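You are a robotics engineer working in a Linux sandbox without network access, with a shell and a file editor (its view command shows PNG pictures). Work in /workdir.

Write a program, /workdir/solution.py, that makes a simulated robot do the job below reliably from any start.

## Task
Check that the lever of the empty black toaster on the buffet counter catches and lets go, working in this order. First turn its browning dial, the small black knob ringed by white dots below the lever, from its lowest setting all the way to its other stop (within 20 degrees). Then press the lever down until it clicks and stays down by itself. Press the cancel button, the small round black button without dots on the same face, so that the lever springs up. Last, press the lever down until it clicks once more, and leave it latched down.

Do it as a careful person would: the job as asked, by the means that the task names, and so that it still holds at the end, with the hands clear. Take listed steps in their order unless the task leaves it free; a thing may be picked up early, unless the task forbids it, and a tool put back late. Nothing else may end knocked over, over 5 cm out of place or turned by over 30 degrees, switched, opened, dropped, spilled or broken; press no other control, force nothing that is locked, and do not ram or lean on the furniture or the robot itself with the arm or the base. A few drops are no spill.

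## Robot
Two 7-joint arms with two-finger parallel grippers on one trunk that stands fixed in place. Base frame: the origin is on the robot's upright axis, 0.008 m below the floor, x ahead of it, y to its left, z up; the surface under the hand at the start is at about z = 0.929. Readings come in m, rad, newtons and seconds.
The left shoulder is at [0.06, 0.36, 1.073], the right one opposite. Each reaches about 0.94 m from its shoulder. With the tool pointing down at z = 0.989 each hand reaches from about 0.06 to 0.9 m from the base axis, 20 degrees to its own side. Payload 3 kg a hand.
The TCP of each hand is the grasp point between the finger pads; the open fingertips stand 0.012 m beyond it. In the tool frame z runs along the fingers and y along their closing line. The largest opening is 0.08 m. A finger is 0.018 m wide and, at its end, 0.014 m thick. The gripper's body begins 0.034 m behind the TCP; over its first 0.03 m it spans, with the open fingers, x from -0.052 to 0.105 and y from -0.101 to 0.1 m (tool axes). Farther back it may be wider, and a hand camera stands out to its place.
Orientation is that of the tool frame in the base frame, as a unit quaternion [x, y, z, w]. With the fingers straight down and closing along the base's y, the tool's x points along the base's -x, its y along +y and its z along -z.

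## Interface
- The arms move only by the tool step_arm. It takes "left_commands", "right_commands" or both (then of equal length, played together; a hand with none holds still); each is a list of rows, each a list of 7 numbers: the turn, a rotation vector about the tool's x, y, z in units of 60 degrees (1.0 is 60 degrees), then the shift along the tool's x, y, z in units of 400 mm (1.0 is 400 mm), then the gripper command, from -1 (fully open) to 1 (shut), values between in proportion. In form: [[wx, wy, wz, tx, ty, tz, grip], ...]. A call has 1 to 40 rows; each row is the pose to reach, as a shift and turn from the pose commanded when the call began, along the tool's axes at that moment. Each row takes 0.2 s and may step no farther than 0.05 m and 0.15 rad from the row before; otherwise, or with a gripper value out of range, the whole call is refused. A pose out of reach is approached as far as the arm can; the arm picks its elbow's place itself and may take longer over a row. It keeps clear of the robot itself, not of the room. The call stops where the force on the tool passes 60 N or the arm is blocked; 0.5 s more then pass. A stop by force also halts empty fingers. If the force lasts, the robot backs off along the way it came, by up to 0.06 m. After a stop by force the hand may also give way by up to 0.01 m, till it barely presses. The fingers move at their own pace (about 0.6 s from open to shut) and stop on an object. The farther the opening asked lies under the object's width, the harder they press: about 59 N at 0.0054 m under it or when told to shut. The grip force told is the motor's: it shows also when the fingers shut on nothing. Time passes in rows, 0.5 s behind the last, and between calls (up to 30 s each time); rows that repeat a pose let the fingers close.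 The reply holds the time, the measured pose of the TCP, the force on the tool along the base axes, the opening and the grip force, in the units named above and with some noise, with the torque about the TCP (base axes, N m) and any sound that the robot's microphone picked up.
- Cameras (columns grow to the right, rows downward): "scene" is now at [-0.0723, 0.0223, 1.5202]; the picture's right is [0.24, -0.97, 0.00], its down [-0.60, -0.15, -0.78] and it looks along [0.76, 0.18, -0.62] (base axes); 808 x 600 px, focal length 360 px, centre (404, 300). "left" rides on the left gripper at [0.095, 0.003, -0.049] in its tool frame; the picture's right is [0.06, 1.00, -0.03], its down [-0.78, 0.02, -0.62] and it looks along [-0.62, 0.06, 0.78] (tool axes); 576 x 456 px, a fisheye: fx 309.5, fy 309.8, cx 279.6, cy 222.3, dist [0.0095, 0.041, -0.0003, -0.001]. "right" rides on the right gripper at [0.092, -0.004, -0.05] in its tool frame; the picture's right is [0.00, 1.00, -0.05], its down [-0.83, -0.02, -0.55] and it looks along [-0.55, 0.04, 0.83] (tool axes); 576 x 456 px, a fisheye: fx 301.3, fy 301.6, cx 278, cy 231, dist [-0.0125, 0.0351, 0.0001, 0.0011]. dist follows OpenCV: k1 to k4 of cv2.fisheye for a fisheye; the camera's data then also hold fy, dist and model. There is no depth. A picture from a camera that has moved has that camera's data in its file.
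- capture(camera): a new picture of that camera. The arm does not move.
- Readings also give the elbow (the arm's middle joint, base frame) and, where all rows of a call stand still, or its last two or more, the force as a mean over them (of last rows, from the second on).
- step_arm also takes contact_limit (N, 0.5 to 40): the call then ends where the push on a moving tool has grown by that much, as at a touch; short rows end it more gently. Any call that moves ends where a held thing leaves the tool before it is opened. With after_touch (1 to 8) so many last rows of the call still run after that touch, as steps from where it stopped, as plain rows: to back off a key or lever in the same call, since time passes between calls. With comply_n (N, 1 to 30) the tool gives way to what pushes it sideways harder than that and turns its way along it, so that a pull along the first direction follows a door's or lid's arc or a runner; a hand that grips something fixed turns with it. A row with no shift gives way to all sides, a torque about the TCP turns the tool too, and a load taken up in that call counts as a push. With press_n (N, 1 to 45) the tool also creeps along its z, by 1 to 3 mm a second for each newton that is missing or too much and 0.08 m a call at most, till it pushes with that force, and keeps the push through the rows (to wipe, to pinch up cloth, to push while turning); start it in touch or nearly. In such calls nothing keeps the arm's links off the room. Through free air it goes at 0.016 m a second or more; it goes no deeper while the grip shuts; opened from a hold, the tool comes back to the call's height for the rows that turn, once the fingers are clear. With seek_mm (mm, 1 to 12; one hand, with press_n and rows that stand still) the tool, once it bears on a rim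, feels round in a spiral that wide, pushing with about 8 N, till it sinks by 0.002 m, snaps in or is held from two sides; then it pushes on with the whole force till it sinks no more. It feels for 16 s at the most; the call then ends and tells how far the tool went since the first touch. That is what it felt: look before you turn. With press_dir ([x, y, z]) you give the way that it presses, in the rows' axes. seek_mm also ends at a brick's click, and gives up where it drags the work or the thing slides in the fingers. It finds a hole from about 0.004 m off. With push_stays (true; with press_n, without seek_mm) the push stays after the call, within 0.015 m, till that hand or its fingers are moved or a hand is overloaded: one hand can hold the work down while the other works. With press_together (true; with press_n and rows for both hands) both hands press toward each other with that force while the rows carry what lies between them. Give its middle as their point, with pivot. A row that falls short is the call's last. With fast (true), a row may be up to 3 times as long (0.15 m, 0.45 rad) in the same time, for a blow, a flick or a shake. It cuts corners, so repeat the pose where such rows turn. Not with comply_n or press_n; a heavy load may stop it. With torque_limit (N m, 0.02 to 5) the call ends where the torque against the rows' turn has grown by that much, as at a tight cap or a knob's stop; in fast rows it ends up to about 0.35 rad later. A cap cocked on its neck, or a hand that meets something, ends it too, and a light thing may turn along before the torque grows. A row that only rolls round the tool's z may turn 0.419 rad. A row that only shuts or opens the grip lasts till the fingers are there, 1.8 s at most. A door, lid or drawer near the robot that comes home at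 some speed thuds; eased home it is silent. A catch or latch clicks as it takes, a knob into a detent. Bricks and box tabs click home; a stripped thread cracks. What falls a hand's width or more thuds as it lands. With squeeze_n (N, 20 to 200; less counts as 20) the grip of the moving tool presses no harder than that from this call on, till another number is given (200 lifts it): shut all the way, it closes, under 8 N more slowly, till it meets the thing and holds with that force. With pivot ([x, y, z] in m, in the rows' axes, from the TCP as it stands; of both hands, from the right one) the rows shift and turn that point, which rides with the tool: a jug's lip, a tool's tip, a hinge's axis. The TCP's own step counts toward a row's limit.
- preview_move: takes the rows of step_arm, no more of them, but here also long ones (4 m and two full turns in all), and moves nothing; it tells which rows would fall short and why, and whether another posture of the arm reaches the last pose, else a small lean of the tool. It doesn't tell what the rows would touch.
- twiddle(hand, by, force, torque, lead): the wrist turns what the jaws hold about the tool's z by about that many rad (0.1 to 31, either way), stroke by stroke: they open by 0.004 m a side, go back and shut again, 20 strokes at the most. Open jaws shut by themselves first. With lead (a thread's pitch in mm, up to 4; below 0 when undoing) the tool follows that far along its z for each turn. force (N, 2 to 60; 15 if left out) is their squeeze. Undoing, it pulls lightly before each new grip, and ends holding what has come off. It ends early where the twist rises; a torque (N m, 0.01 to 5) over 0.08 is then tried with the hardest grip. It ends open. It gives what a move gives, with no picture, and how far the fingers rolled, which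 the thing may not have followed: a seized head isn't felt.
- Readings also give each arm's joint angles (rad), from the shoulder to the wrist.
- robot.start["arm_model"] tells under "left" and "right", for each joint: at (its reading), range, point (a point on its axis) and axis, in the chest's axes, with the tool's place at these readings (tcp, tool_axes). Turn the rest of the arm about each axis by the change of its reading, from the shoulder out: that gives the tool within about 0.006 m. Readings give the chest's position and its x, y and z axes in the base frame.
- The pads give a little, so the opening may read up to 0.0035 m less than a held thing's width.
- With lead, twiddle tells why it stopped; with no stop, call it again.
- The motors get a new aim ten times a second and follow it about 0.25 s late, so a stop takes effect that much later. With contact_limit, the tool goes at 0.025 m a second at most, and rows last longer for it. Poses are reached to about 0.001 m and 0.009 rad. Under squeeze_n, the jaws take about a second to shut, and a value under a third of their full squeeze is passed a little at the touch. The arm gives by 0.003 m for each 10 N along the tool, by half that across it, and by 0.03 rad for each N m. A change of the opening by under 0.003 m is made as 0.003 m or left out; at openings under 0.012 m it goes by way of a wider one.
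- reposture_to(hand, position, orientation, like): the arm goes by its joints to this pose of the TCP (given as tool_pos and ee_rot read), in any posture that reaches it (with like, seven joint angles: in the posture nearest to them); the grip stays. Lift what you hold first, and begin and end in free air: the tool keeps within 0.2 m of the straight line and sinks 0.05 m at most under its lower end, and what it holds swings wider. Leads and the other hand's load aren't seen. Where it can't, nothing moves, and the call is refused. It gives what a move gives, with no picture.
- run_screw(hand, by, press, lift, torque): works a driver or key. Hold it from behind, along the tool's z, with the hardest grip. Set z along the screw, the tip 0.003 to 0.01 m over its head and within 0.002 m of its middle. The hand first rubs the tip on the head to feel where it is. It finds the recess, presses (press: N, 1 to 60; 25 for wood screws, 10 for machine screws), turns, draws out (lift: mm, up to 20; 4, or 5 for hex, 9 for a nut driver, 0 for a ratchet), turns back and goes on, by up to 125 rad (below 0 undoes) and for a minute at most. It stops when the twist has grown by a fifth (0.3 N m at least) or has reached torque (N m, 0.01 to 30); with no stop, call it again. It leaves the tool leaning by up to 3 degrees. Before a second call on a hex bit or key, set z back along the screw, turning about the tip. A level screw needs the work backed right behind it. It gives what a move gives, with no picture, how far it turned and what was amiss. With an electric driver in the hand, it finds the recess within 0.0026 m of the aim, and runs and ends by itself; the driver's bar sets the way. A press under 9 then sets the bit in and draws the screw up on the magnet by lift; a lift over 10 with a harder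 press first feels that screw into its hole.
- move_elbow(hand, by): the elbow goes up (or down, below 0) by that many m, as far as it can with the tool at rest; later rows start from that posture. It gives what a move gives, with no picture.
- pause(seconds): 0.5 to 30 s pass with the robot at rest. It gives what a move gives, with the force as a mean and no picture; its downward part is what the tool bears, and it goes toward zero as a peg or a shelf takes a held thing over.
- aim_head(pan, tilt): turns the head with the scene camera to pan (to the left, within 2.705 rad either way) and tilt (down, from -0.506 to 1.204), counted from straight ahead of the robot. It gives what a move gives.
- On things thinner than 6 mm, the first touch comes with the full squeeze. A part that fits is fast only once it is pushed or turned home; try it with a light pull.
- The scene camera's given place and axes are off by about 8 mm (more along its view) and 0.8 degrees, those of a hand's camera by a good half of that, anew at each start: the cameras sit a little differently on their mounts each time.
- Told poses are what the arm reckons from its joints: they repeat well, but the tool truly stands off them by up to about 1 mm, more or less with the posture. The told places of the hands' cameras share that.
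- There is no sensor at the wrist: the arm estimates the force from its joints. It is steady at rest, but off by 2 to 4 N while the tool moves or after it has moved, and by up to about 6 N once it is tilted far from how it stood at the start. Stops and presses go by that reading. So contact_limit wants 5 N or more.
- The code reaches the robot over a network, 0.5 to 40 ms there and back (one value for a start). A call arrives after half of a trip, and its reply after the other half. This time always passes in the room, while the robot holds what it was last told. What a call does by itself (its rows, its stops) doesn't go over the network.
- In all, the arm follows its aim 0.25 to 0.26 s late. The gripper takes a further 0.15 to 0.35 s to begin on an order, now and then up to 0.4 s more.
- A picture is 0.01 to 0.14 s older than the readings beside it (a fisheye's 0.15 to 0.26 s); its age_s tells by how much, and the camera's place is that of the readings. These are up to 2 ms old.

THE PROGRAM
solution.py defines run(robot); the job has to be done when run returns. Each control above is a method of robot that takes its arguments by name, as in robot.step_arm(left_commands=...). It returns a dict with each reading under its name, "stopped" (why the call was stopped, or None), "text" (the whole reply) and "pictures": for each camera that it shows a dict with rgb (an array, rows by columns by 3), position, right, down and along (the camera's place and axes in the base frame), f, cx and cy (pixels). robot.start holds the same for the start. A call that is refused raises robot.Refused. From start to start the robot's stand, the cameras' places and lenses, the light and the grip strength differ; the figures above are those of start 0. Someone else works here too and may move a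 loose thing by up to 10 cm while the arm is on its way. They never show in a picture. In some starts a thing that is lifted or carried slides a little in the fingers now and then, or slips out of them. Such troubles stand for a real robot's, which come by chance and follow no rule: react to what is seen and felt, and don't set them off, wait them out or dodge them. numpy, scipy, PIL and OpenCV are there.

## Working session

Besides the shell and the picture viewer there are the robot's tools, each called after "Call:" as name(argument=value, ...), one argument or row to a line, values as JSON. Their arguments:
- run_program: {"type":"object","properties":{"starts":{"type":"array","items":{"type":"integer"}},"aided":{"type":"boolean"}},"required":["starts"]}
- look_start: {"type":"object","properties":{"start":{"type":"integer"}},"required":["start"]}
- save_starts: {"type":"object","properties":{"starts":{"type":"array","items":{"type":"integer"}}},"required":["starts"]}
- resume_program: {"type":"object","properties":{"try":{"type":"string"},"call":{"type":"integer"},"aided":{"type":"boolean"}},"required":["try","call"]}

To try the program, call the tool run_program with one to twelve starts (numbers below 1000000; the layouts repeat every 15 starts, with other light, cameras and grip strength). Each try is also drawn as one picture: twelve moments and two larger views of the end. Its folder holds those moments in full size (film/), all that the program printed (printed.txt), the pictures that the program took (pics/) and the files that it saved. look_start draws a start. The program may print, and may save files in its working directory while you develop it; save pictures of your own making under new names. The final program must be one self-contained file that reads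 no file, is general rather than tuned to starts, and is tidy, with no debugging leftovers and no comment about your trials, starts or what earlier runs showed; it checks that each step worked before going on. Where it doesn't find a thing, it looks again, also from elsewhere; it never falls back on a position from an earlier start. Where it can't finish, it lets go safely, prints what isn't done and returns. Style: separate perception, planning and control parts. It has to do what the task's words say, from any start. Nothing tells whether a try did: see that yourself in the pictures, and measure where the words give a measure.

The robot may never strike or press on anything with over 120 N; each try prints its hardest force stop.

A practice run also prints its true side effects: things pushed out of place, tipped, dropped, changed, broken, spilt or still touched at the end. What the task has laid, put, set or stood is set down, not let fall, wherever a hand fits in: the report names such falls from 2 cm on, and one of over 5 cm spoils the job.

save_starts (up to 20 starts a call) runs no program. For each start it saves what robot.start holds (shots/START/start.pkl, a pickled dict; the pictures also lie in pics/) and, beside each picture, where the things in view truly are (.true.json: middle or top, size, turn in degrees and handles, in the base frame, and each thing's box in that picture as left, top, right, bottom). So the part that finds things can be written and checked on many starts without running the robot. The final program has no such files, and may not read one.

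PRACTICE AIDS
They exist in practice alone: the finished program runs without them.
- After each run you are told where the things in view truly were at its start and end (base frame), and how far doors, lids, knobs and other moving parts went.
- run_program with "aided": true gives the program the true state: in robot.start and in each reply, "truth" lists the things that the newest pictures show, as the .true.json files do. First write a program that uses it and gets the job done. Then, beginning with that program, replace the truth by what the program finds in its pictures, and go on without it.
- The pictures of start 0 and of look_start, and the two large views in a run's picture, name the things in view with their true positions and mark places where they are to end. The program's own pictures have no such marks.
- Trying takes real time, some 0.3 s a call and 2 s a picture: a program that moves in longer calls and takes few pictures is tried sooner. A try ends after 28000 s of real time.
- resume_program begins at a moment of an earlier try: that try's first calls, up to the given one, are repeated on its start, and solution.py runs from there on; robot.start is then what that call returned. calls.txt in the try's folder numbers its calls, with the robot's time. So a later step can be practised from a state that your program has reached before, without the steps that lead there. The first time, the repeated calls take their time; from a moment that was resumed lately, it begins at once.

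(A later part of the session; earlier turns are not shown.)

```bash
cd /workdir; cat dev/mk.sh; wc -l dev/s*.py; cat dev/s1_base.py dev/s2_perc.py
```

```text
#!/bin/sh
# mk.sh [dbg]
cd /workdir/dev; cat s1_base.py s2_perc.py s3_plan.py s4_ctrl.py $@ > ../solution.py; python -c "import ast;ast.parse(open('../solution.py').read())"; cd ..; python -c "import solution"; rm -rf __pycache__; wc -l solution.py
  163 dev/s1_base.py
  293 dev/s2_perc.py
  348 dev/s3_plan.py
  288 dev/s4_ctrl.py
    9 dev/sh.py
 1101 total
"""Test a toaster: dial to its far stop, latch the lever, cancel, latch again.

The file has four parts: shapes, perception, planning and control.
Lengths are in metres and angles in radians unless a name says degrees.
"""
from dataclasses import dataclass, replace
from itertools import islice, product

import cv2
import numpy as np
from scipy.ndimage import map_coordinates
from scipy.optimize import least_squares
from scipy.spatial.transform import Rotation

DEG = np.pi / 180
X, Y, Z = np.eye(3)


class Unfinished(Exception):
    """A step could not be done; the message says why."""


# =============================================================================
# Shapes
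# =============================================================================

def turn(axis, angle):
    """Rotation matrix about a unit axis."""
    return cv2.Rodrigues(np.asarray(axis, float) * angle)[0]


def rotvec(matrix):
    return Rotation.from_matrix(matrix).as_rotvec()


@dataclass(frozen=True)
class Place:
    """Where a thing stands on the counter. Its x runs into it, y to the left, z up."""
    x: float
    y: float
    z: float
    yaw: float
    scale: float = 1.0

    @property
    def origin(self):
        return np.array([self.x, self.y, self.z])

    @property
    def axes(self):
        return turn(Z, self.yaw)

    def world(self, local):
        return self.origin + self.scale * np.asarray(local) @ self.axes.T

    def local(self, world):
        return (np.asarray(world) - self.origin) @ self.axes / self.scale

    def pose(self, local):
        """A hand's pose in the base frame, from one in this thing's axes."""
        return Pose(self.world(local.position), self.axes @ local.axes)


@dataclass(frozen=True, eq=False)
class Pose:
    """Position and axes of a hand's TCP."""
    position: np.ndarray
    axes: np.ndarray

    def world(self, local):
        return self.position + np.asarray(local) @ self.axes.T

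    def shifted(self, shift):
        return Pose(self.position + shift, self.axes)

    def turned(self, axis, angle, about):
        rotation = turn(axis, angle)
        return Pose(about + rotation @ (self.position - about), rotation @ self.axes)

    def steps_to(self, goal, step, turn_step):
        """Evenly spaced poses on the straight way to the goal, the goal included."""
        shift, twist = goal.position - self.position, rotvec(goal.axes @ self.axes.T)
        count = int(max(np.linalg.norm(shift) / step, np.linalg.norm(twist) / turn_step)) + 1
        return [Pose(self.position + part * shift, turn(twist, part) @ self.axes)
                for part in np.arange(1, count + 1) / count]


ROUGH_COUNTER_Z = 0.923

# The toaster, counted from the foot of the middle of its control face.
TOASTER_SIZE = np.array([0.27, 0.17, 0.19])
TOASTER_CORNER = 0.045
PLATE_CENTRE = np.array([0.135, 0.0, 0.1918])
PLATE_HALF = (0.091, 0.052)
SLOT_HALF_LENGTH, SLOT_INNER, SLOT_OUTER = 0.082, 0.013, 0.043
DIAL = np.array([0.0, -0.03, 0.038])
DIAL_DIAMETER = 0.0228
DIAL_RANGE = 250 * DEG
NUMERAL_RADIUS = 0.0225
NUMERAL_ANGLES = np.array([0, 50, 100, 250]) * DEG  # those that the knob doesn't hide from above
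POINTER_PROUD = 0.0115
CANCEL = np.array([-0.0038, 0.03, 0.038])
LEVER_TOP = np.array([-0.012, 0.0, 0.163])
LEVER_SIZE = np.array([0.019, 0.032, 0.010])
LEVER_TRAVEL = 0.076


def on_dial(angle, radius, proud=0.0):
    """Toaster points round the dial; the angle runs clockwise from the top."""
    angle, radius = np.broadcast_arrays(angle, radius)
    return DIAL + np.stack([np.full(angle.shape, -proud), -radius * np.sin(angle), radius * np.cos(angle)], -1)


@dataclass(frozen=True)
class Neighbour:
    """A thing beside the toaster: the lines by which it is found and the boxes to keep out of."""
    name: str
    lines: np.ndarray
    boxes: tuple
    yaw_range: float
    scale_range: float


def outline(*chains):
    return np.array([pair for chain in chains for pair in zip(chain, chain[1:])], float)


def microwave_shape():
    """Counted from the foot of its front left corner."""
    depth, width, top, bottom, door = 0.385, -0.5, 0.291, 0.01, 0.03
    lines = outline(
        [(0, -0.3, bottom), (0, 0, bottom), (0, 0, top), (0, -0.3, top)],
        [(0, 0, top), (depth, 0, top), (depth, 0, 0.15)],
        [(0, 0, bottom), (0.2, 0, bottom)],
        [(door, 0, bottom), (door, 0, top), (door, -0.2, top)],
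        [(0, 0, 0.061), (0, -0.3, 0.061)],
        [(0, -0.042, 0.061), (0, -0.042, 0.249)],
        [(0, 0, 0.249), (0, -0.3, 0.249)])
    boxes = (((0, width, 0), (depth, 0, top)),
             ((0.02, width, top), (depth, 0.015, top + 0.06)),  # what may lie on it
             ((0.05, width, top), (depth, -0.2, top + 0.24)),
             ((-0.055, width, 0), (0, -0.33, top)))  # its handle and dial
    return Neighbour("microwave", lines, boxes, 20 * DEG, 0.02)


def rack_shape():
    """Counted from the middle of its foot."""
    a, b, rail, knee, top = 0.118, 0.083, 0.135, 0.217, 0.223
    sides = [chain for y in (-b, b) for chain in (
        [(a, y, 0), (-a, y, 0), (-a, y, rail), (0.005, y, knee), (a, y, top), (a, y, 0)],
        [(-a, y, rail), (a, y, rail)])]
    bars = [[(x, -b, z), (x, b, z)] for x, z in ((-a, 0.002), (-a, rail), (a, rail), (a, top))]
    a, b = a + 0.004, b + 0.004
    boxes = (((-a, -b, 0), (a, b, 0.165)), ((-0.08, -b, 0), (a, b, 0.195)), ((-0.04, -b, 0), (a, b, 0.228)),
             ((-0.1, b, 0), (a, 0.4, 0.15)))  # the last is for the bins beside it
    return Neighbour("wire rack", outline(*sides, *bars), boxes, 60 * DEG, 0.13)


MICROWAVE, RACK = microwave_shape(), rack_shape()
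# Where things may stand as long as they have not been looked at, counted from the toaster's foot.
UNSEEN = Neighbour("unseen", outline(), (((-0.17, -1, 0), (1, 1, 0.3)), ((-0.12, -1, 0), (1, -0.3, 0.53))), 0, 0)


# =============================================================================
# Perception
# =============================================================================

class View:
    """A picture with its camera. The mount error is a shift and a turn in the camera's axes."""

    def __init__(self, picture, mount_error=np.zeros(6)):
        self.picture = picture
        u, _, vt = np.linalg.svd(np.column_stack([picture[k] for k in ("right", "down", "along")]))
        self.position = np.asarray(picture["position"]) + u @ vt @ mount_error[:3]
        self.axes = u @ vt @ turn(mount_error[3:], 1.0)
        self.focal = np.array([picture["f"], picture.get("fy", picture["f"])])
        self.centre = np.array([picture["cx"], picture["cy"]])
        self.fisheye = picture.get("dist")

    def grey(self, blur=0.6):
        grey = cv2.cvtColor(np.asarray(self.picture["rgb"], np.uint8), cv2.COLOR_RGB2GRAY)
        return cv2.GaussianBlur(grey.astype(np.float32), (0, 0), blur)

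    def project(self, points):
        ray = (np.asarray(points) - self.position) @ self.axes
        if self.fisheye is None:
            return ray[..., :2] / np.maximum(ray[..., 2:], 1e-3) * self.focal + self.centre
        across = np.hypot(ray[..., 0], ray[..., 1]) + 1e-12
        angle = np.arctan2(across, ray[..., 2])
        bent = angle * np.polyval([*self.fisheye[::-1], 1.0], angle ** 2)
        return ray[..., :2] * (bent / across)[..., None] * self.focal + self.centre

    def sample(self, image, points):
        """The image's values at a 2-D array of points in the room; 0 outside the picture."""
        pixels = self.project(points).astype(np.float32)
        return cv2.remap(image, pixels[..., 0], pixels[..., 1], cv2.INTER_LINEAR)

    def sees(self, points):
        return self.holds(self.project(points))

    def holds(self, pixels, border=6):
        size = np.array(self.picture["rgb"].shape[1::-1])
        inside = np.all((pixels > border) & (pixels < size - border), axis=-1)
        if self.fisheye is not None:
            inside &= np.linalg.norm(pixels - self.centre, axis=-1) < 0.54 * size[0] - border
        return inside


def plane_grid(origin, row_axis, rows, column_axis, columns):
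    return origin + rows[:, None, None] * row_axis + columns[None, :, None] * column_axis


def plate_pattern(yaw, cell):
    """Brightness and mask of the toaster's top from above: a bright plate with two dark slots."""
    ticks = np.arange(-45, 46) * cell
    along, across, _ = np.abs(plane_grid(np.zeros(3), X, ticks, Y, ticks) @ turn(Z, yaw)).transpose(2, 0, 1)
    pattern = np.where((along < PLATE_HALF[0]) & (across < PLATE_HALF[1]), 1.0, 0.3)
    pattern[(along < SLOT_HALF_LENGTH) & (across > SLOT_INNER) & (across < SLOT_OUTER)] = 0.0
    mask = (along < PLATE_HALF[0] + 0.015) & (across < PLATE_HALF[1] + 0.015)
    return cv2.GaussianBlur(pattern.astype(np.float32), (0, 0), 0.7), mask.astype(np.float32)


def find_toaster(view, counter_z, near=(0.8, 0.0), reach=(0.5, 0.9), height_errors=(0.0,)):
    """The toaster's rough place from its slotted top, or None."""
    cell = 0.003
    xs, ys = (np.arange(c - r, c + r, cell) for c, r in zip(near, reach))
    tops = [view.sample(view.grey(), plane_grid((counter_z + PLATE_CENTRE[2] + error) * Z, X, xs, Y, ys))
            for error in height_errors]
    best_match, best = 0.68, None
    for yaw, top in product(np.arange(-88, 90, 4) * DEG, tops):
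        pattern, mask = plate_pattern(yaw, cell)
        count = mask.sum()
        pattern = (pattern - (pattern * mask).sum() / count) * mask
        spread = cv2.filter2D(top * top, -1, mask) - cv2.filter2D(top, -1, mask) ** 2 / count
        match = cv2.filter2D(top, -1, pattern / np.linalg.norm(pattern)) / np.sqrt(np.abs(spread) + 50 * count)
        row, column = np.unravel_index(match.argmax(), match.shape)
        if match[row, column] > best_match:
            x, y, _ = np.array([xs[row], ys[column], 0.0]) - turn(Z, yaw) @ PLATE_CENTRE
            best_match, best = match[row, column], Place(x, y, counter_z, yaw)
    return best


def peak_offset(values):
    """Index of the largest value, refined by a parabola; None at the ends."""
    i = int(values.argmax())
    if not 0 < i < len(values) - 1:
        return None
    before, at, after = values[i - 1:i + 2]
    return i + 0.5 * (before - after) / (before - 2 * at + after - 1e-9)


def plate_sightings(view, place, search):
    """Edges of the top plate, each as (toaster point, pixel, weighted direction in the picture)."""
    edges = [((x, side * y, 0), side * sign * Y, X)
             for x in (-0.06, -0.03, 0, 0.03, 0.06) for side in (-1, 1)
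             for y, sign in ((SLOT_INNER, -1), (SLOT_OUTER, 1), (PLATE_HALF[1], -1))]
    edges += [((side * PLATE_HALF[0], y, 0), -side * X, Y) for side in (-1, 1) for y in (-0.03, 0, 0.03)]
    if view.position[2] < place.z + PLATE_CENTRE[2] + 0.1:
        return []
    grey, step, found = view.grey(), 0.0004, []
    offsets = np.arange(-search, search, step)
    for point, to_bright, along in edges:
        point = PLATE_CENTRE + point
        strip = place.world(plane_grid(point, to_bright, offsets, along, np.linspace(-0.012, 0.012, 13)))
        slope = np.gradient(cv2.GaussianBlur(view.sample(grey, strip), (0, 0), 1.5).mean(axis=1))
        index = peak_offset(slope)
        if index is not None and slope.max() > 1.5 and view.sees(strip).all():
            seen = point + (offsets[0] + index * step) * to_bright
            pixel, further = view.project(place.world([seen, seen + 0.002 * along]))
            du, dv = (further - pixel) / np.linalg.norm(further - pixel)
            found.append((point, pixel, np.array([dv, -du]) / 1.5))
    return found


def white_marks(view, place):
    """An image in which marks of the numerals' size stand out, and its pixels per metre there."""
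    scale = view.focal[0] / np.linalg.norm(place.world(DIAL) - view.position)
    blur = max(0.8, 0.0013 * scale)
    return view.grey(blur) - view.grey(2.5 * blur), scale


def numerals_in_sight(lens):
    """The numerals that show from a point in the toaster's axes, and which of them the lever can't hide."""
    points = on_dial(NUMERAL_ANGLES, NUMERAL_RADIUS, 0.0003)
    sight = lens - points
    beside_knob = points - sight * POINTER_PROUD / sight[:, :1] - DIAL
    shown = (np.hypot(*beside_knob[:, 1:].T) > 0.0155) & (-sight[:, 0] > 0.35 * np.linalg.norm(sight, axis=1))
    rays = points[:, None] + np.linspace(0, 1, 100)[:, None] * sight[:, None]
    lowered_tab = LEVER_TOP - (LEVER_TRAVEL + LEVER_SIZE[2] / 2) * Z
    sure = ~np.all(np.abs(rays - lowered_tab) < LEVER_SIZE / 2 + 0.003, axis=2).any(axis=1)
    return points[shown], sure[shown]


def numeral_sightings(view, place, search):
    """The white numerals round the dial, in the same form as the plate's edges."""
    points, sure = numerals_in_sight(place.local(view.position))
    if sure.sum() < 2 or not view.sees(place.world(points)).all():
        return []
    marks, scale = white_marks(view, place)
    reach = int(search * scale) + 2
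    tried = view.project(place.world(points)) + np.array(list(product(range(-reach, reach + 1), repeat=2)))[:, None]
    strength = map_coordinates(cv2.dilate(marks, np.ones((3, 3))) + marks, tried.T[::-1], order=1).T / 2
    best = np.sqrt(np.maximum(strength, 0)).sum(axis=1).argmax()
    seen = strength[best] > max(5, 0.35 * np.median(strength[best]))
    if seen.sum() < 3 or not seen[sure].all():
        return []
    ticks = np.linspace(-1, 1, 21) * max(2.0, 0.003 * scale)
    window = np.array(list(product(ticks, repeat=2)))
    found = []
    for point, pixel in zip(points[seen], tried[best, seen]):
        for _ in range(3):
            values = map_coordinates(marks, (pixel + window).T[::-1], order=1)
            weights = np.maximum(values - 0.5 * values.max(), 1e-9)
            pixel = pixel + weights @ window / weights.sum()
        found += [(point, pixel, direction / (0.15 + 0.00015 * scale)) for direction in np.eye(2)]
    return found


class ToasterTracker:
    """Fits the toaster's place and the mount error of one hand's camera to what that camera sees."""

    def __init__(self, guess):
        self.values = self.prior = np.array([guess.x, guess.y, guess.z, guess.yaw, 0, 0, 0, 0, 0, 0])
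        self.covariance = np.diag(np.square([0.03, 0.03, 0.007, 0.1, 0.003, 0.003, 0.004, 0.008, 0.008, 0.008]))
        self.prior_covariance = self.covariance
        self.looks = []

    @property
    def place(self):
        return Place(*self.values[:4])

    def view(self, picture):
        return View(picture, self.values[4:])

    def expect(self, place, doubt):
        """The toaster may have moved; it should now be within about `doubt` of this place."""
        self.values = self.prior = np.array([place.x, place.y, self.values[2], place.yaw, *self.values[4:]])
        self.covariance = self.covariance + np.diag(np.square([doubt, doubt, 0, 5 * doubt, 0, 0, 0, 0, 0, 0]))
        self.prior_covariance = self.covariance
        self.looks = []

    def add(self, picture, search):
        """Take in a picture if it shows the toaster within about `search` of where it is expected."""
        before = self.values, self.covariance
        for finders in ((plate_sightings, numeral_sightings), (numeral_sightings, plate_sightings), (numeral_sightings,)):
            self.looks.append(None)
            for used, reach in ((finders[:1], search), (finders, search), (finders, 0.004)):
                found = {find: find(self.view(picture), self.place, reach) for find in used}
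                self.looks[-1] = (picture, sum(found.values(), []))
                self._solve()
            if self._agrees(picture, found.get(plate_sightings, []), found[numeral_sightings]):
                return True
            self.looks.pop()
            self.values, self.covariance = before
        return False

    def _agrees(self, picture, plate, numerals):
        if plate and np.median(np.abs(self._misfit(picture, plate, self.values))) > 0.8:
            return False
        return np.abs(self._misfit(picture, numerals, self.values)).max() < 5 if numerals else len(plate) >= 24

    @staticmethod
    def _misfit(picture, sightings, values):
        points, pixels, directions = map(np.array, zip(*sightings))
        expected = View(picture, values[4:]).project(Place(*values[:4]).world(points))
        return np.sum((expected - pixels) * directions, axis=1)

    def _solve(self):
        weights = np.linalg.inv(np.linalg.cholesky(self.prior_covariance))

        def misfits(values):
            seen = [np.arcsinh(self._misfit(*look, values)) for look in self.looks if look[1]]
            return np.concatenate([weights @ (values - self.prior), *seen])

        fit = least_squares(misfits, self.values, x_scale=0.003, max_nfev=30, ftol=1e-5)
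        self.values, self.covariance = fit.x, np.linalg.inv(fit.jac.T @ fit.jac)


def dial_angle(view, place):
    """How far the knob's white pointer stands clockwise of the lowest setting."""
    angles, radii = np.arange(-20, 271, 1)[:, None] * DEG, np.linspace(0.0045, 0.0095, 6)
    grey = view.grey()
    on, before, after = (view.sample(grey, place.world(on_dial(angles + aside / radii, radii, POINTER_PROUD)))
                         for aside in (0, -0.003, 0.003))
    ridge = np.sort(on - np.maximum(before, after), axis=1)[:, :4].mean(axis=1)
    return float(angles[ridge.argmax(), 0])


def lever_is_down(view, place):
    """Whether the outline of the lever's tab shows better at the bottom of its way than at the top."""
    depth, width, height = LEVER_SIZE * (0.5, 0.5, 1)
    grey = np.log(view.grey(0.8) + 12)
    across = np.arange(-6, 7) * 0.0005
    edges = [((-depth, 0, 0), Z, Y, width), ((-depth, 0, -height), Z, Y, width), ((depth, 0, 0), Z, Y, width),
             ((0, width, 0), Y, X, depth), ((0, -width, 0), Y, X, depth)]

    def outline_strength(top):
        strips = [plane_grid(top + middle, normal, across, along, np.linspace(-0.8, 0.8, 15) * half)
                  for middle, normal, along, half in edges]
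        steps = [np.median(np.diff(view.sample(grey, place.world(strip)), axis=0), axis=1) for strip in strips]
        return np.sqrt(np.abs(steps).max(axis=1)).sum()

    return outline_strength(LEVER_TOP - LEVER_TRAVEL * Z) > outline_strength(LEVER_TOP)


def line_evidence(view, blur):
    """For twelve directions in the picture: how much each pixel looks like part of such a line."""
    shade = np.log(view.grey(0.8) + 12)
    du, dv = (cv2.Sobel(shade, cv2.CV_32F, *order, scale=1 / 8) for order in ((1, 0), (0, 1)))
    layers = []
    for angle in np.arange(12) * np.pi / 12:
        along = cv2.getGaborKernel((17, 17), 4.0, angle, 1e6, 8.0, 0)
        step = np.abs(cv2.filter2D(dv * np.cos(angle) - du * np.sin(angle), -1, along / along.sum()))
        step = (step / (step + 0.025)).astype(np.float32)
        layers.append(cv2.GaussianBlur(step, (0, 0), blur) - cv2.GaussianBlur(step, (0, 0), 3 * blur + 4))
    return np.array(layers)


def find_neighbour(views, shape, counter_z, centre, reach):
    """Search for the place where the shape's lines lie on lines in all views. Gives place and score."""
    counts = np.ceil(np.linalg.norm(shape.lines[:, 1] - shape.lines[:, 0], axis=1) / 0.04).astype(int)
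    points = np.array([a + (b - a) * (i + 0.5) / n for (a, b), n in zip(shape.lines, counts) for i in range(n)])
    points = np.stack([points, points + 0.02 * np.repeat(shape.lines[:, 1] - shape.lines[:, 0], counts, axis=0)])

    def scores(tries, evidence):
        x, y, yaw, scale = tries.T[..., None, None]
        u, v, w = np.moveaxis(points, -1, 0)
        world = np.stack([x + scale * (u * np.cos(yaw) - v * np.sin(yaw)),
                          y + scale * (u * np.sin(yaw) + v * np.cos(yaw)), counter_z + scale * w], -1)
        total = 0
        for view, layers in zip(views, evidence):
            pixel, further = np.moveaxis(view.project(world), 1, 0)
            direction = np.rint(np.arctan2(*(further - pixel).T[::-1]).T * 12 / np.pi).astype(int) % 12
            column, row = np.moveaxis(np.rint(pixel).astype(int) % layers.shape[:0:-1], -1, 0)
            total = total + (layers[direction, row, column] * view.holds(pixel)).mean(axis=1)
        return total / len(views)

    random = np.random.default_rng(0)
    middle, span = np.array([*centre, 0, 1]), np.array([*reach, shape.yaw_range, shape.scale_range])
    tries = middle + span * random.uniform(-1, 1, (24000, 4))
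    for blur, keep, scatter in ((5, 400, 1), (3, 200, 0.7), (2, 100, 0.5), (1.5, 30, 0.3), (1, 10, 0.15), (1, 5, 0.07), (1, 1, 0)):
        evidence = [line_evidence(view, blur) for view in views]
        marks = np.concatenate([scores(part, evidence) for part in np.array_split(tries, len(tries) // 500)])
        best = tries[np.argsort(-marks)[:keep]]
        noise = scatter * random.normal(size=(3000, 4)) * (0.01, 0.01, 3 * DEG, 0.03)
        tries = np.vstack([best, np.clip(np.resize(best, noise.shape) + noise, middle - span, middle + span)])
    x, y, yaw, scale = best[0]
    return Place(x, y, counter_z, yaw, scale), marks.max()


def find_neighbours(views, toaster):
    """The things to the right and the left of the toaster, as (shape, place), as far as they are there."""
    found = [(shape, *find_neighbour(views, shape, toaster.z, toaster.origin[:2] + offset, (0.18, 0.2)))
             for shape, offset in ((MICROWAVE, (-0.07, -0.22)), (RACK, (0, 0.28)))]
    return tuple((shape, place) for shape, place, score in found if score > 0.04)
```

```bash
cd /workdir; cat dev/s3_plan.py; cat dev/dbg.py
```

```text
# =============================================================================
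# Planning
# =============================================================================

UPPER_TIP, LOWER_TIP = np.array([0.009, 0.0, 0.012]), np.array([-0.009, 0.0, 0.012])  # edges of the fingertips
WIDEST, CLEAR_OPENING = 0.08, 0.034
STROKE = 30 * DEG  # the hand can roll this far round the dial between counter and lever
AMPLE_GAP = 0.02
SWIVEL_CENTRE = np.array([0.26, 0.0, 0.0])  # a toaster that is led by its front turns about here


def beads(*capsules):
    """Rows of x, y, z and radius of spheres that fill the capsules (end, end, radius)."""
    return np.vstack([np.linspace([*a, radius], [*b, radius], 2 + int(np.linalg.norm(np.subtract(a, b)) / radius))
                      for a, b, radius in capsules])


def carried(spheres, position, axes):
    """The spheres in each of a stack of frames."""
    centres = position[..., None, :] + spheres[:, :3] @ np.swapaxes(axes, -1, -2)
    return np.concatenate([centres, np.broadcast_to(spheres[:, 3:], centres[..., :1].shape)], -1)


def box_distance(points, low, high):
    beyond = np.maximum(np.subtract(low, points), np.subtract(points, high))
    return np.linalg.norm(np.maximum(beyond, 0), axis=-1) + np.minimum(beyond.max(axis=-1), 0)


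@dataclass(frozen=True)
class Room:
    """The counter, the toaster and its neighbours, as (shape, place)."""
    toaster: Place
    neighbours: tuple = ()

    def gap_to_neighbours(self, spheres):
        gaps = [box_distance(local, *box) * place.scale - spheres[..., 3]
                for shape, place in self.neighbours for local in [place.local(spheres[..., :3])] for box in shape.boxes]
        return np.min([np.ones(spheres.shape[:-1]), *gaps], axis=(0, -1)) - 0.006

    def gap_to_work(self, spheres):
        """The gap to the counter, the toaster and the lever anywhere on its way."""
        local = self.toaster.local(spheres[..., :3])
        length, width, height = TOASTER_SIZE
        inner = width / 2 - TOASTER_CORNER
        beside = box_distance(local[..., :2], (TOASTER_CORNER, -inner), (length - TOASTER_CORNER, inner))
        body = np.maximum(beside - TOASTER_CORNER, local[..., 2] - height)
        half = LEVER_SIZE * (0.5, 0.5, 0)
        lever = box_distance(local, LEVER_TOP - half - (LEVER_TRAVEL + LEVER_SIZE[2]) * Z, LEVER_TOP + half)
        return (np.minimum.reduce([body, lever, local[..., 2]]) - spheres[..., 3]).min(axis=-1)

    def gap(self, spheres):
        return np.minimum(self.gap_to_neighbours(spheres), self.gap_to_work(spheres))


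class ArmModel:
    """Kinematics and bulk of one arm. The methods take stacks of postures."""

    def __init__(self, start, side):
        model, chest = start["arm_model"][side], np.array(start["chest position"])
        self.reference = np.array(model["at"])
        self.low, self.high = np.array(model["range"]).T
        self.points = chest + model["point"]
        self.axes = model["axis"] / np.linalg.norm(model["axis"], axis=1, keepdims=True)
        self.tool = Pose(chest + model["tcp"], Rotation.from_matrix(np.transpose(model["tool_axes"])).as_matrix())
        told = Pose(np.array(start[side + "_tool_pos"]), Rotation.from_quat(start[side + "_ee_rot"]).as_matrix())
        self.lens = (start["pictures"][side]["position"] - told.position) @ told.axes
        out, camera = (1 if side == "left" else -1), self.lens - 0.015 * Z
        self.fingers = beads(*(((0, y, 0.002), (0, 1.4 * y, -0.04), 0.014) for y in (-0.022, 0, 0.022)))
        self.hand = beads(
            *(((x, -0.092, -0.047), (x, 0.092, -0.047), 0.011) for x in (-0.007, 0.007)),
            *(((0, y, -0.06), (0, y, -0.09), 0.019) for y in (-0.084, 0.084)),
            ((0, -0.06, -0.078), (0, 0.06, -0.078), 0.029),
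            ((-0.043, -0.01, -0.05), (-0.043, 0.01, -0.05), 0.011),
            ((-0.038, 0, -0.055), (-0.025, 0, -0.1), 0.014),
            (camera, (0.03, 0, -0.1), 0.02),
            ((0, 0, -0.14), (0, 0, -0.25), 0.052),
            ((0.04, 0.04 * out, -0.12), (0.07, 0.07 * out, -0.12), 0.029))
        shoulder, elbow, wrist = self.points[[1, 3, 4]]
        back = self.axes[4] * np.sign((elbow - wrist) @ self.axes[4])
        bulge = wrist - 0.075 * out * self.axes[5]
        self.links = {
            2: beads(((shoulder + self.points[2]) / 2, self.points[2], 0.08),
                     (elbow - 0.06 * self.axes[3], elbow + 0.06 * self.axes[3], 0.08)),
            4: beads((wrist + 0.38 * back, wrist + 0.2 * back, 0.07), (wrist + 0.2 * back, bulge, 0.062)),
            5: beads((wrist, self.tool.world((0, 0, -0.207)), 0.06))}

    def frames(self, postures):
        """For each link, the shift and the turn that take it from the reference to each posture."""
        turns = Rotation.from_rotvec(((postures - self.reference)[..., None] * self.axes).reshape(-1, 3)).as_matrix()
        shift, rotation, frames = np.zeros(3), np.eye(3), []
        for point, own in zip(self.points, turns.reshape(-1, 7, 3, 3).swapaxes(0, 1)):
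            shift, rotation = shift + rotation @ point - rotation @ own @ point, rotation @ own
            frames.append((shift, rotation))
        return frames

    def tool_frames(self, frames):
        shift, rotation = frames[-1]
        return shift + rotation @ self.tool.position, rotation @ self.tool.axes

    def pose(self, posture):
        position, axes = self.tool_frames(self.frames(posture[None]))
        return Pose(position[0], axes[0])

    def bulk(self, postures, with_hand):
        frames = self.frames(postures)
        parts = [carried(spheres, *frames[link]) for link, spheres in self.links.items()]
        if with_hand:
            parts.append(carried(np.vstack([self.hand, self.fingers]), *self.tool_frames(frames)))
        return np.concatenate(parts, axis=1)

    def solve(self, pose, postures, rounds):
        """Move the postures as little as will reach the pose. Gives them and which of them got there."""
        for _ in range(rounds):
            frames = self.frames(postures)
            position, axes = self.tool_frames(frames)
            miss = np.hstack([pose.position - position, 0.3 * rotvec(pose.axes @ axes.swapaxes(1, 2))])
            points = np.stack([shift + rotation @ point for (shift, rotation), point in zip(frames, self.points)], 1)
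            spins = np.stack([rotation @ axis for (_, rotation), axis in zip(frames, self.axes)], 1)
            effect = np.concatenate([np.cross(spins, position[:, None] - points), 0.3 * spins], axis=2)
            change = (effect @ np.linalg.solve(effect.swapaxes(1, 2) @ effect + 2e-4 * np.eye(6), miss[..., None]))[..., 0]
            change /= np.maximum(1, np.abs(change).max(axis=1, keepdims=True) / 0.4)
            postures = np.clip(postures + change, self.low + 0.06, self.high - 0.06)
        return postures, np.linalg.norm(miss, axis=1) < 0.001

    def slack(self, postures):
        """How far the joints are from their limits; 0 with the elbow low or in front of the trunk."""
        shift, rotation = self.frames(postures)[2]
        elbow, shoulder = shift + rotation @ self.points[3], self.points[1]
        free = (elbow[:, 2] > shoulder[2]) & (elbow[:, 1] / shoulder[1] + np.maximum(elbow[:, 0], 0) > 0.5)
        return np.minimum(postures - self.low, self.high - postures).min(axis=1) * free


def aimed(tool_point, target, yaw, pitch, roll=0.0):
    """The pose that puts a point of the tool on a target. At zero angles it points ahead, camera on top."""
    axes = turn(Z, yaw) @ turn(Y, pitch) @ np.column_stack([Z, -Y, X]) @ turn(Z, roll)
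    return Pose(target - axes @ tool_point, axes)


def backed_off(pose):
    return pose.shifted(-0.032 * pose.axes[:, 2])


@dataclass(frozen=True)
class Way:
    """One way to work on the toaster: the hand's poses in the toaster's axes, from free air to free air."""
    poses: tuple
    opening: float = 0.0
    cost: float = 0.0  # what speaks against it, as metres of clearance


def dial_ways():
    """Pinch the knob from the front: approach, both ends of a stroke, way out."""
    grasp = aimed(UPPER_TIP, DIAL + (-0.002, 0, 0.009), 0, 20.5 * DEG)
    first, last = (grasp.turned(X, angle, DIAL) for angle in (-STROKE / 2, STROKE / 2))
    return [Way((backed_off(grasp), first, last, backed_off(grasp)), CLEAR_OPENING)]


def lever_ways():
    """Push the tab with the shut fingers: approach, above it, bottom of its way, lifted off, way out."""
    tips = np.array([edge + side * 0.012 * Y for edge in (UPPER_TIP, LOWER_TIP) for side in (-1, 1)])
    attitudes = [*product((0, -15, 15, -30, 30), [12], (0, -25, 25)), *product(range(-60, 61, 15), [24], (-90, 90))]
    ways = []
    for skew, pitch, roll in np.array(attitudes) * DEG:
        corners = aimed(np.zeros(3), np.zeros(3), skew, pitch, roll).world(tips)
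        lowest = corners[corners[:, 2] < corners[:, 2].min() + 1e-4].mean(axis=0)
        target = (-0.004 - corners[:, 0].max(), -lowest[1], LEVER_TOP[2] - lowest[2])
        top = aimed(np.zeros(3), np.array(target), skew, pitch, roll)
        above, bottom, lifted = (top.shifted(rise * Z) for rise in (0.012, -LEVER_TRAVEL, 0.015 - LEVER_TRAVEL))
        ways.append(Way((backed_off(above), above, bottom, lifted, backed_off(lifted)),
                        0.0, 0.01 * abs(skew) + 0.008 * abs(roll)))
    return ways


def cancel_ways():
    """Poke the button with the shut fingers, or with one finger of the open hand: approach, touch, way out."""
    ways = []
    for opening, skew in ((0, 0), (0, 5), (0, -5), (0, 10), (WIDEST, 0), (WIDEST, 5)):
        aside = opening / 2 + 0.007 if opening else 0.0
        touch = aimed(UPPER_TIP - aside * Y, CANCEL + 0.003 * Z, skew * DEG, 22.3 * DEG)
        ways.append(Way((backed_off(touch), touch, backed_off(touch)), opening, 0.0005 * abs(skew) + 0.1 * aside))
    return ways


DIAL_WAYS, LEVER_WAYS, CANCEL_WAYS = dial_ways(), lever_ways(), cancel_ways()


def survey_ways(toaster, side):
    """Look down from above all that may stand on the counter: from the left (1), the right (-1) or between."""
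    ways = []
    for part, back in product((1, 0.6, 0.2), (0.2, 0.24)):
        aside = part * side
        pose = aimed(np.zeros(3), np.array([-back, 0.12 * aside, 0.4 - 0.06 * abs(side)]), -0.5 * aside, 72 * DEG, np.pi)
        ways.append(Way((pose.turned(Z, -toaster.yaw, np.zeros(3)),), 0.0, 0.02 * (1 - part) + 0.1 * back))
    return ways


def working_side(start, toaster):
    """The right hand, whose wrist bulges away from the microwave, unless the toaster is far from it."""
    shoulder = ArmModel(start, "right").points[1]
    return "right" if np.linalg.norm((toaster.origin - shoulder)[:2]) < 0.765 else "left"


def led(place, angle, pull):
    """The places that the toaster passes as its front is swung round and drawn forward."""
    places = [place]
    for _ in range(4):
        yaw = places[-1].yaw + angle / 4
        x, y, _ = places[-1].world(SWIVEL_CENTRE - pull / 8 * X) - turn(Z, yaw) @ (SWIVEL_CENTRE + pull / 8 * X)
        places.append(replace(place, x=x, y=y, yaw=yaw))
    return places


def leading_ways(angle, pull):
    """Pinch the lever's tab from above and below and lead the toaster by it: approach, path, way out."""
    places = led(Place(0, 0, 0, 0), angle, pull)
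    for skew, roll, pitch in product(np.arange(-70, 71, 10) * DEG, (-90 * DEG, 90 * DEG), (3 * DEG, 12 * DEG)):
        grasp = np.array([-0.019, -0.008 * np.sin(skew - angle / 2), LEVER_TOP[2] - 0.008])
        path = [aimed(np.zeros(3), place.world(grasp), skew, pitch, roll) for place in places]
        last_step = path[-1].position - path[-2].position
        path[-1] = path[-1].shifted(0.003 * last_step / np.linalg.norm(last_step))  # the arm gives by this much
        yield Way((backed_off(path[0]), *path, backed_off(path[-1])), CLEAR_OPENING, 0.008 * abs(skew - angle / 2) + 0.03 * pitch)


def departure(place, home):
    """How far the toaster is out of place; 1 is as much as it may end with."""
    middle = TOASTER_SIZE[0] / 2 * X
    shift = np.linalg.norm((place.world(middle) - home.world(middle))[:2])
    return max(shift / 0.05, abs(place.yaw - home.yaw) / (30 * DEG))


class Planner:
    """Chooses places, poses and postures for one arm."""

    def __init__(self, arm):
        self.arm = arm
        self.random = np.random.default_rng(0)

    def ranked(self, room, ways):
        """The ways for which the hand has room, as (drawback, way), best first."""
        rated = []
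        for way in ways:
            poses = [room.toaster.pose(pose) for pose in way.poses]
            hand = carried(self.arm.hand, np.array([p.position for p in poses]), np.array([p.axes for p in poses]))
            gap = room.gap_to_neighbours(hand).min()
            if gap > -0.003 and room.gap_to_work(hand).min() > -0.001:
                rated.append((way.cost + max(0, AMPLE_GAP - gap) ** 2 / 0.015, way))
        return sorted(rated, key=lambda pair: pair[0])

    def shift(self, room, home, tasks, farthest):
        """Angle and pull that leave room for the tasks and the toaster near home; None if there are none."""
        options = []
        for angle, pull in product(np.arange(-44, 45, 2) * DEG, np.arange(-10, 11) * 0.01):
            places, moves = led(room.toaster, angle, pull), bool(angle or pull)
            away = departure(places[-1], home)
            nearer_wall = places[-1].world(SWIVEL_CENTRE)[0] > home.world(SWIVEL_CENTRE)[0] - 0.005
            if away < farthest - 0.15 * moves and not (moves and nearer_wall):
                options.append((0.005 * moves + 0.015 * away + 0.005 * (away > 0.75), angle, pull))
        best_cost, best = np.inf, None
        for cost, angle, pull in sorted(options):
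            for drawback in self._shift_drawbacks(room, angle, pull, tasks):
                cost += drawback
                if cost >= best_cost:
                    break
            else:
                best_cost, best = cost, (angle, pull)
        return best

    def _shift_drawbacks(self, room, angle, pull, tasks):
        """What speaks against a shift, piece by piece, the quickest to tell first."""
        yield 0
        places = led(room.toaster, angle, pull)
        jobs = [(replace(room, toaster=places[-1]), ways) for ways in tasks]
        if angle or pull:
            corners = np.array([(x, y, 0.1) for x in np.linspace(0.045, 0.225, 7) for y in (-0.04, 0.04)])
            body = np.array([(*point, TOASTER_CORNER) for place in places[1:] for point in place.world(corners)])
            yield 2 * max(0, -room.gap_to_neighbours(body))
            jobs.append((room, leading_ways(angle, pull)))
        chosen = []
        for where, ways in jobs:
            rated = self.ranked(where, ways)
            yield min((drawback - 0.7 * way.cost for drawback, way in rated), default=np.inf)
            chosen.append((where, [way for _, way in rated[:3]]))
        for where, ways in chosen:
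            yield min((cost for way in ways for cost, _ in self._postures(where, way, self.arm.reference, 0)), default=0.05)

    def viewpoints(self, room, roll, wanted_distance):
        """Ways to hold the camera on the control face, with nothing in between and room for the hand."""
        ways = []
        for distance, skew, pitch in product((0.18, 0.23, 0.28, 0.33), np.arange(-50, 51, 10) * DEG, (0, 12, 25)):
            sight = self.arm.lens + distance * np.array([-0.5, 0, 0.87])
            local = aimed(sight, np.array([0, -0.015, 0.085]), skew - 0.5 * np.sin(roll), pitch * DEG, roll)
            pose, lens = room.toaster.pose(local), local.world(self.arm.lens)
            hand = carried(np.vstack([self.arm.hand, self.arm.fingers]), pose.position, pose.axes)
            ray = beads((*room.toaster.world([DIAL, lens]), 0.01))
            squareness = -lens[0] / np.linalg.norm(lens - DIAL)
            _, sure = numerals_in_sight(lens)
            if squareness > 0.45 and len(sure) >= 3 and room.gap(hand) > 0.025 and room.gap_to_neighbours(ray) > 0:
                cost = 0.1 * abs(distance - wanted_distance) + 0.01 * (abs(skew) + 1 - squareness) + 0.002 * (4 - sure.sum())
                ways.append(Way((local,), CLEAR_OPENING, cost))
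        return ways

    def approaches(self, room, posture, ways):
        """Pairs of a way and a route of postures to its beginning, best first."""
        options = []
        for count, (drawback, way) in enumerate(self.ranked(room, ways)):
            if count >= 12 and len(options) >= 12:
                break
            options += [(drawback + cost, way, first) for cost, first in self._postures(room, way, posture)]
        for cost, way, first in sorted(options, key=lambda option: option[0]):
            route = self._route(room, posture, first)
            if route:
                self.debug = cost
                yield way, route

    def _postures(self, room, way, posture, laziness=1):
        """The best postures from which the arm can follow a way, with costs; lazily, near the given one."""
        arm, poses = self.arm, [room.toaster.pose(pose) for pose in way.poses]
        seeds = np.vstack([posture, posture + self.random.normal(0, 0.5, (24, 7)),
                           self.random.uniform(arm.low, arm.high, (48, 7))])
        firsts, good = arm.solve(poses[0], seeds, 30)
        postures, travel = firsts, laziness * np.linalg.norm(firsts - posture, axis=1)
        gap, slack = room.gap(arm.bulk(firsts, False)), arm.slack(firsts)
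        for pose in (step for a, b in zip(poses, poses[1:]) for step in a.steps_to(b, 0.03, 0.2)):
            following, reached = arm.solve(pose, postures, 5)
            travel += np.linalg.norm(following - postures, axis=1)
            postures, good = following, good & reached
            gap, slack = np.minimum(gap, room.gap(arm.bulk(postures, False))), np.minimum(slack, arm.slack(postures))
        cost = 0.5 * np.maximum(0.03 - gap, 0) + 0.04 * np.maximum(0.35 - slack, 0) + 0.0025 * travel
        return [(cost[i], firsts[i]) for i in np.argsort(cost) if good[i] and gap[i] > 0.003 and slack[i] > 0][:8:2]

    def _route(self, room, start, goal):
        """Straight by the joints if that is clear, else by way of postures farther back and up."""
        needed = min(0.015, room.gap(self.arm.bulk(np.array([start, goal]), True)).min() - 0.003)
        for back, up in ((0, 0), (0.06, 0.03), (0.1, 0.12), (0.12, 0.25)):
            corners = [start, goal]
            if back:
                corners[1:1] = [self.arm.solve(self.arm.pose(end).shifted(up * Z - back * X), end[None], 8)[0][0]
                                for end in corners]
            if room.gap(self.arm.bulk(np.array(divided(corners, 0.05)), True)).min() > needed:
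                return divided(corners, 0.9)
        return None


def divided(corners, step):
    """Postures along a chain, no joint moving more than `step` between them; the first is left out."""
    return [posture for a, b in zip(corners, corners[1:])
            for posture in np.linspace(a, b, int(np.abs(b - a).max() / step) + 2)[1:]]


# ---- DEBUG WRAPPER (not in final) ----
import pickle, time
_run = run
def run(robot):
    np.set_printoptions(precision=2, suppress=True, linewidth=170)
    out = open('o.txt', 'w'); LOG = []; T = {}; J = []
    def P(*a): print(*a, file=out, flush=True)
    def tt():
        if 'toaster browning dial' not in T or 'toaster lever' not in T: return None
        d = T['toaster browning dial']; yaw = np.arctan2(d['axis'][1], d['axis'][0])
        L = np.array(T['toaster lever']['centre'][:2]) - T['toaster lever']['handles'][0][:2]; yaw = (yaw + np.arctan2(L[1], L[0])) / 2
        p = d['pivot']; return np.array([p[0] - .03 * np.sin(yaw), p[1] + .03 * np.cos(yaw), p[2] - .038, yaw])
    class R:
        start = robot.start; Refused = robot.Refused
        def __getattr__(s, n):
            def f(**k):
                try: r = getattr(robot, n)(**k)
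                except robot.Refused as e: P('REFUSED', n, str(e)[:200]); raise
                for t in r.get('truth') or []: T[t['name']] = t
                h = J[0].hand.side if J and J[0].hand else None
                if h and n != 'capture':
                    o = {a: b for a, b in k.items() if a in ('contact_limit', 'torque_limit', 'squeeze_n')}
                    P('  ', n[:4], '%.1f' % r['t'], o or '', np.array(r[h + '_tool_pos']) * 1e3, 'F', np.array(r[h + '_force']), 'M', np.array(r[h + '_wrist_torque']), r[h + '_opening'], 'q', np.array(r[h + '_joint angles']), r['stopped'] or '', r.get('heard', ''))
                return r
            return f
    def wrap(cls, name, after):
        f = getattr(cls, name)
        def g(s, *a, **k):
            r = f(s, *a, **k); after(s, a, r); return r
        setattr(cls, name, g)
    wrap(Job, '__init__', lambda s, a, r: J.append(s))
    def added(s, a, r):
        t = tt(); LOG.append(dict(pic=a[0], values=s.values, ok=r, truth=dict(T), t=t, fresh=len(s.looks) <= 1))
        n = s.looks[-1][1] if r else []
        P('LOOK', len(LOG) - 1, r, len(n), 'err', None if t is None else (s.values[:4] - t) * (1e3, 1e3, 1e3, 57.3), 'at', s.values[:4] * (1e3, 1e3, 1e3, 57.3), 'mnt', s.values[4:] * 1e3)
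    wrap(ToasterTracker, 'add', added)
    wrap(ToasterTracker, 'expect', lambda s, a, r: P('EXPECT', s.values[:4] * (1e3, 1e3, 1e3, 57.3)))
    wrap(Planner, 'shift', lambda s, a, r: P('SHIFT', r and (round(r[0] / DEG), round(r[1] * 1e3)), 'dep %.2f' % departure(a[0].toaster, a[1]), [[round(c * 1e3) for c, _ in s.ranked(a[0], w)[:1]] for w in a[2]]))
    for name in ('survey', 'make_room', 'turn_dial', 'latch', 'cancel'): wrap(Job, name, lambda s, a, r, name=name: P('DONE', name))
    G = globals()
    for name, key in (('dial_angle', 'toaster browning dial'), ('lever_is_down', 'toaster lever')):
        def g(*a, f=G[name], name=name, key=key):
            r = f(*a); P('SEE', name, r, T.get(key, {}).get('now')); return r
        G[name] = g
    fn = find_neighbour
    def g2(*a):
        p, sc = fn(*a); P('NEIGH', p.origin * 1e3, round(p.yaw / DEG), '%.2f score %.3f' % (p.scale, sc)); return p, sc
    G['find_neighbour'] = g2
    try: _run(R())
    finally: pickle.dump(LOG, open('log.pkl', 'wb'))
```

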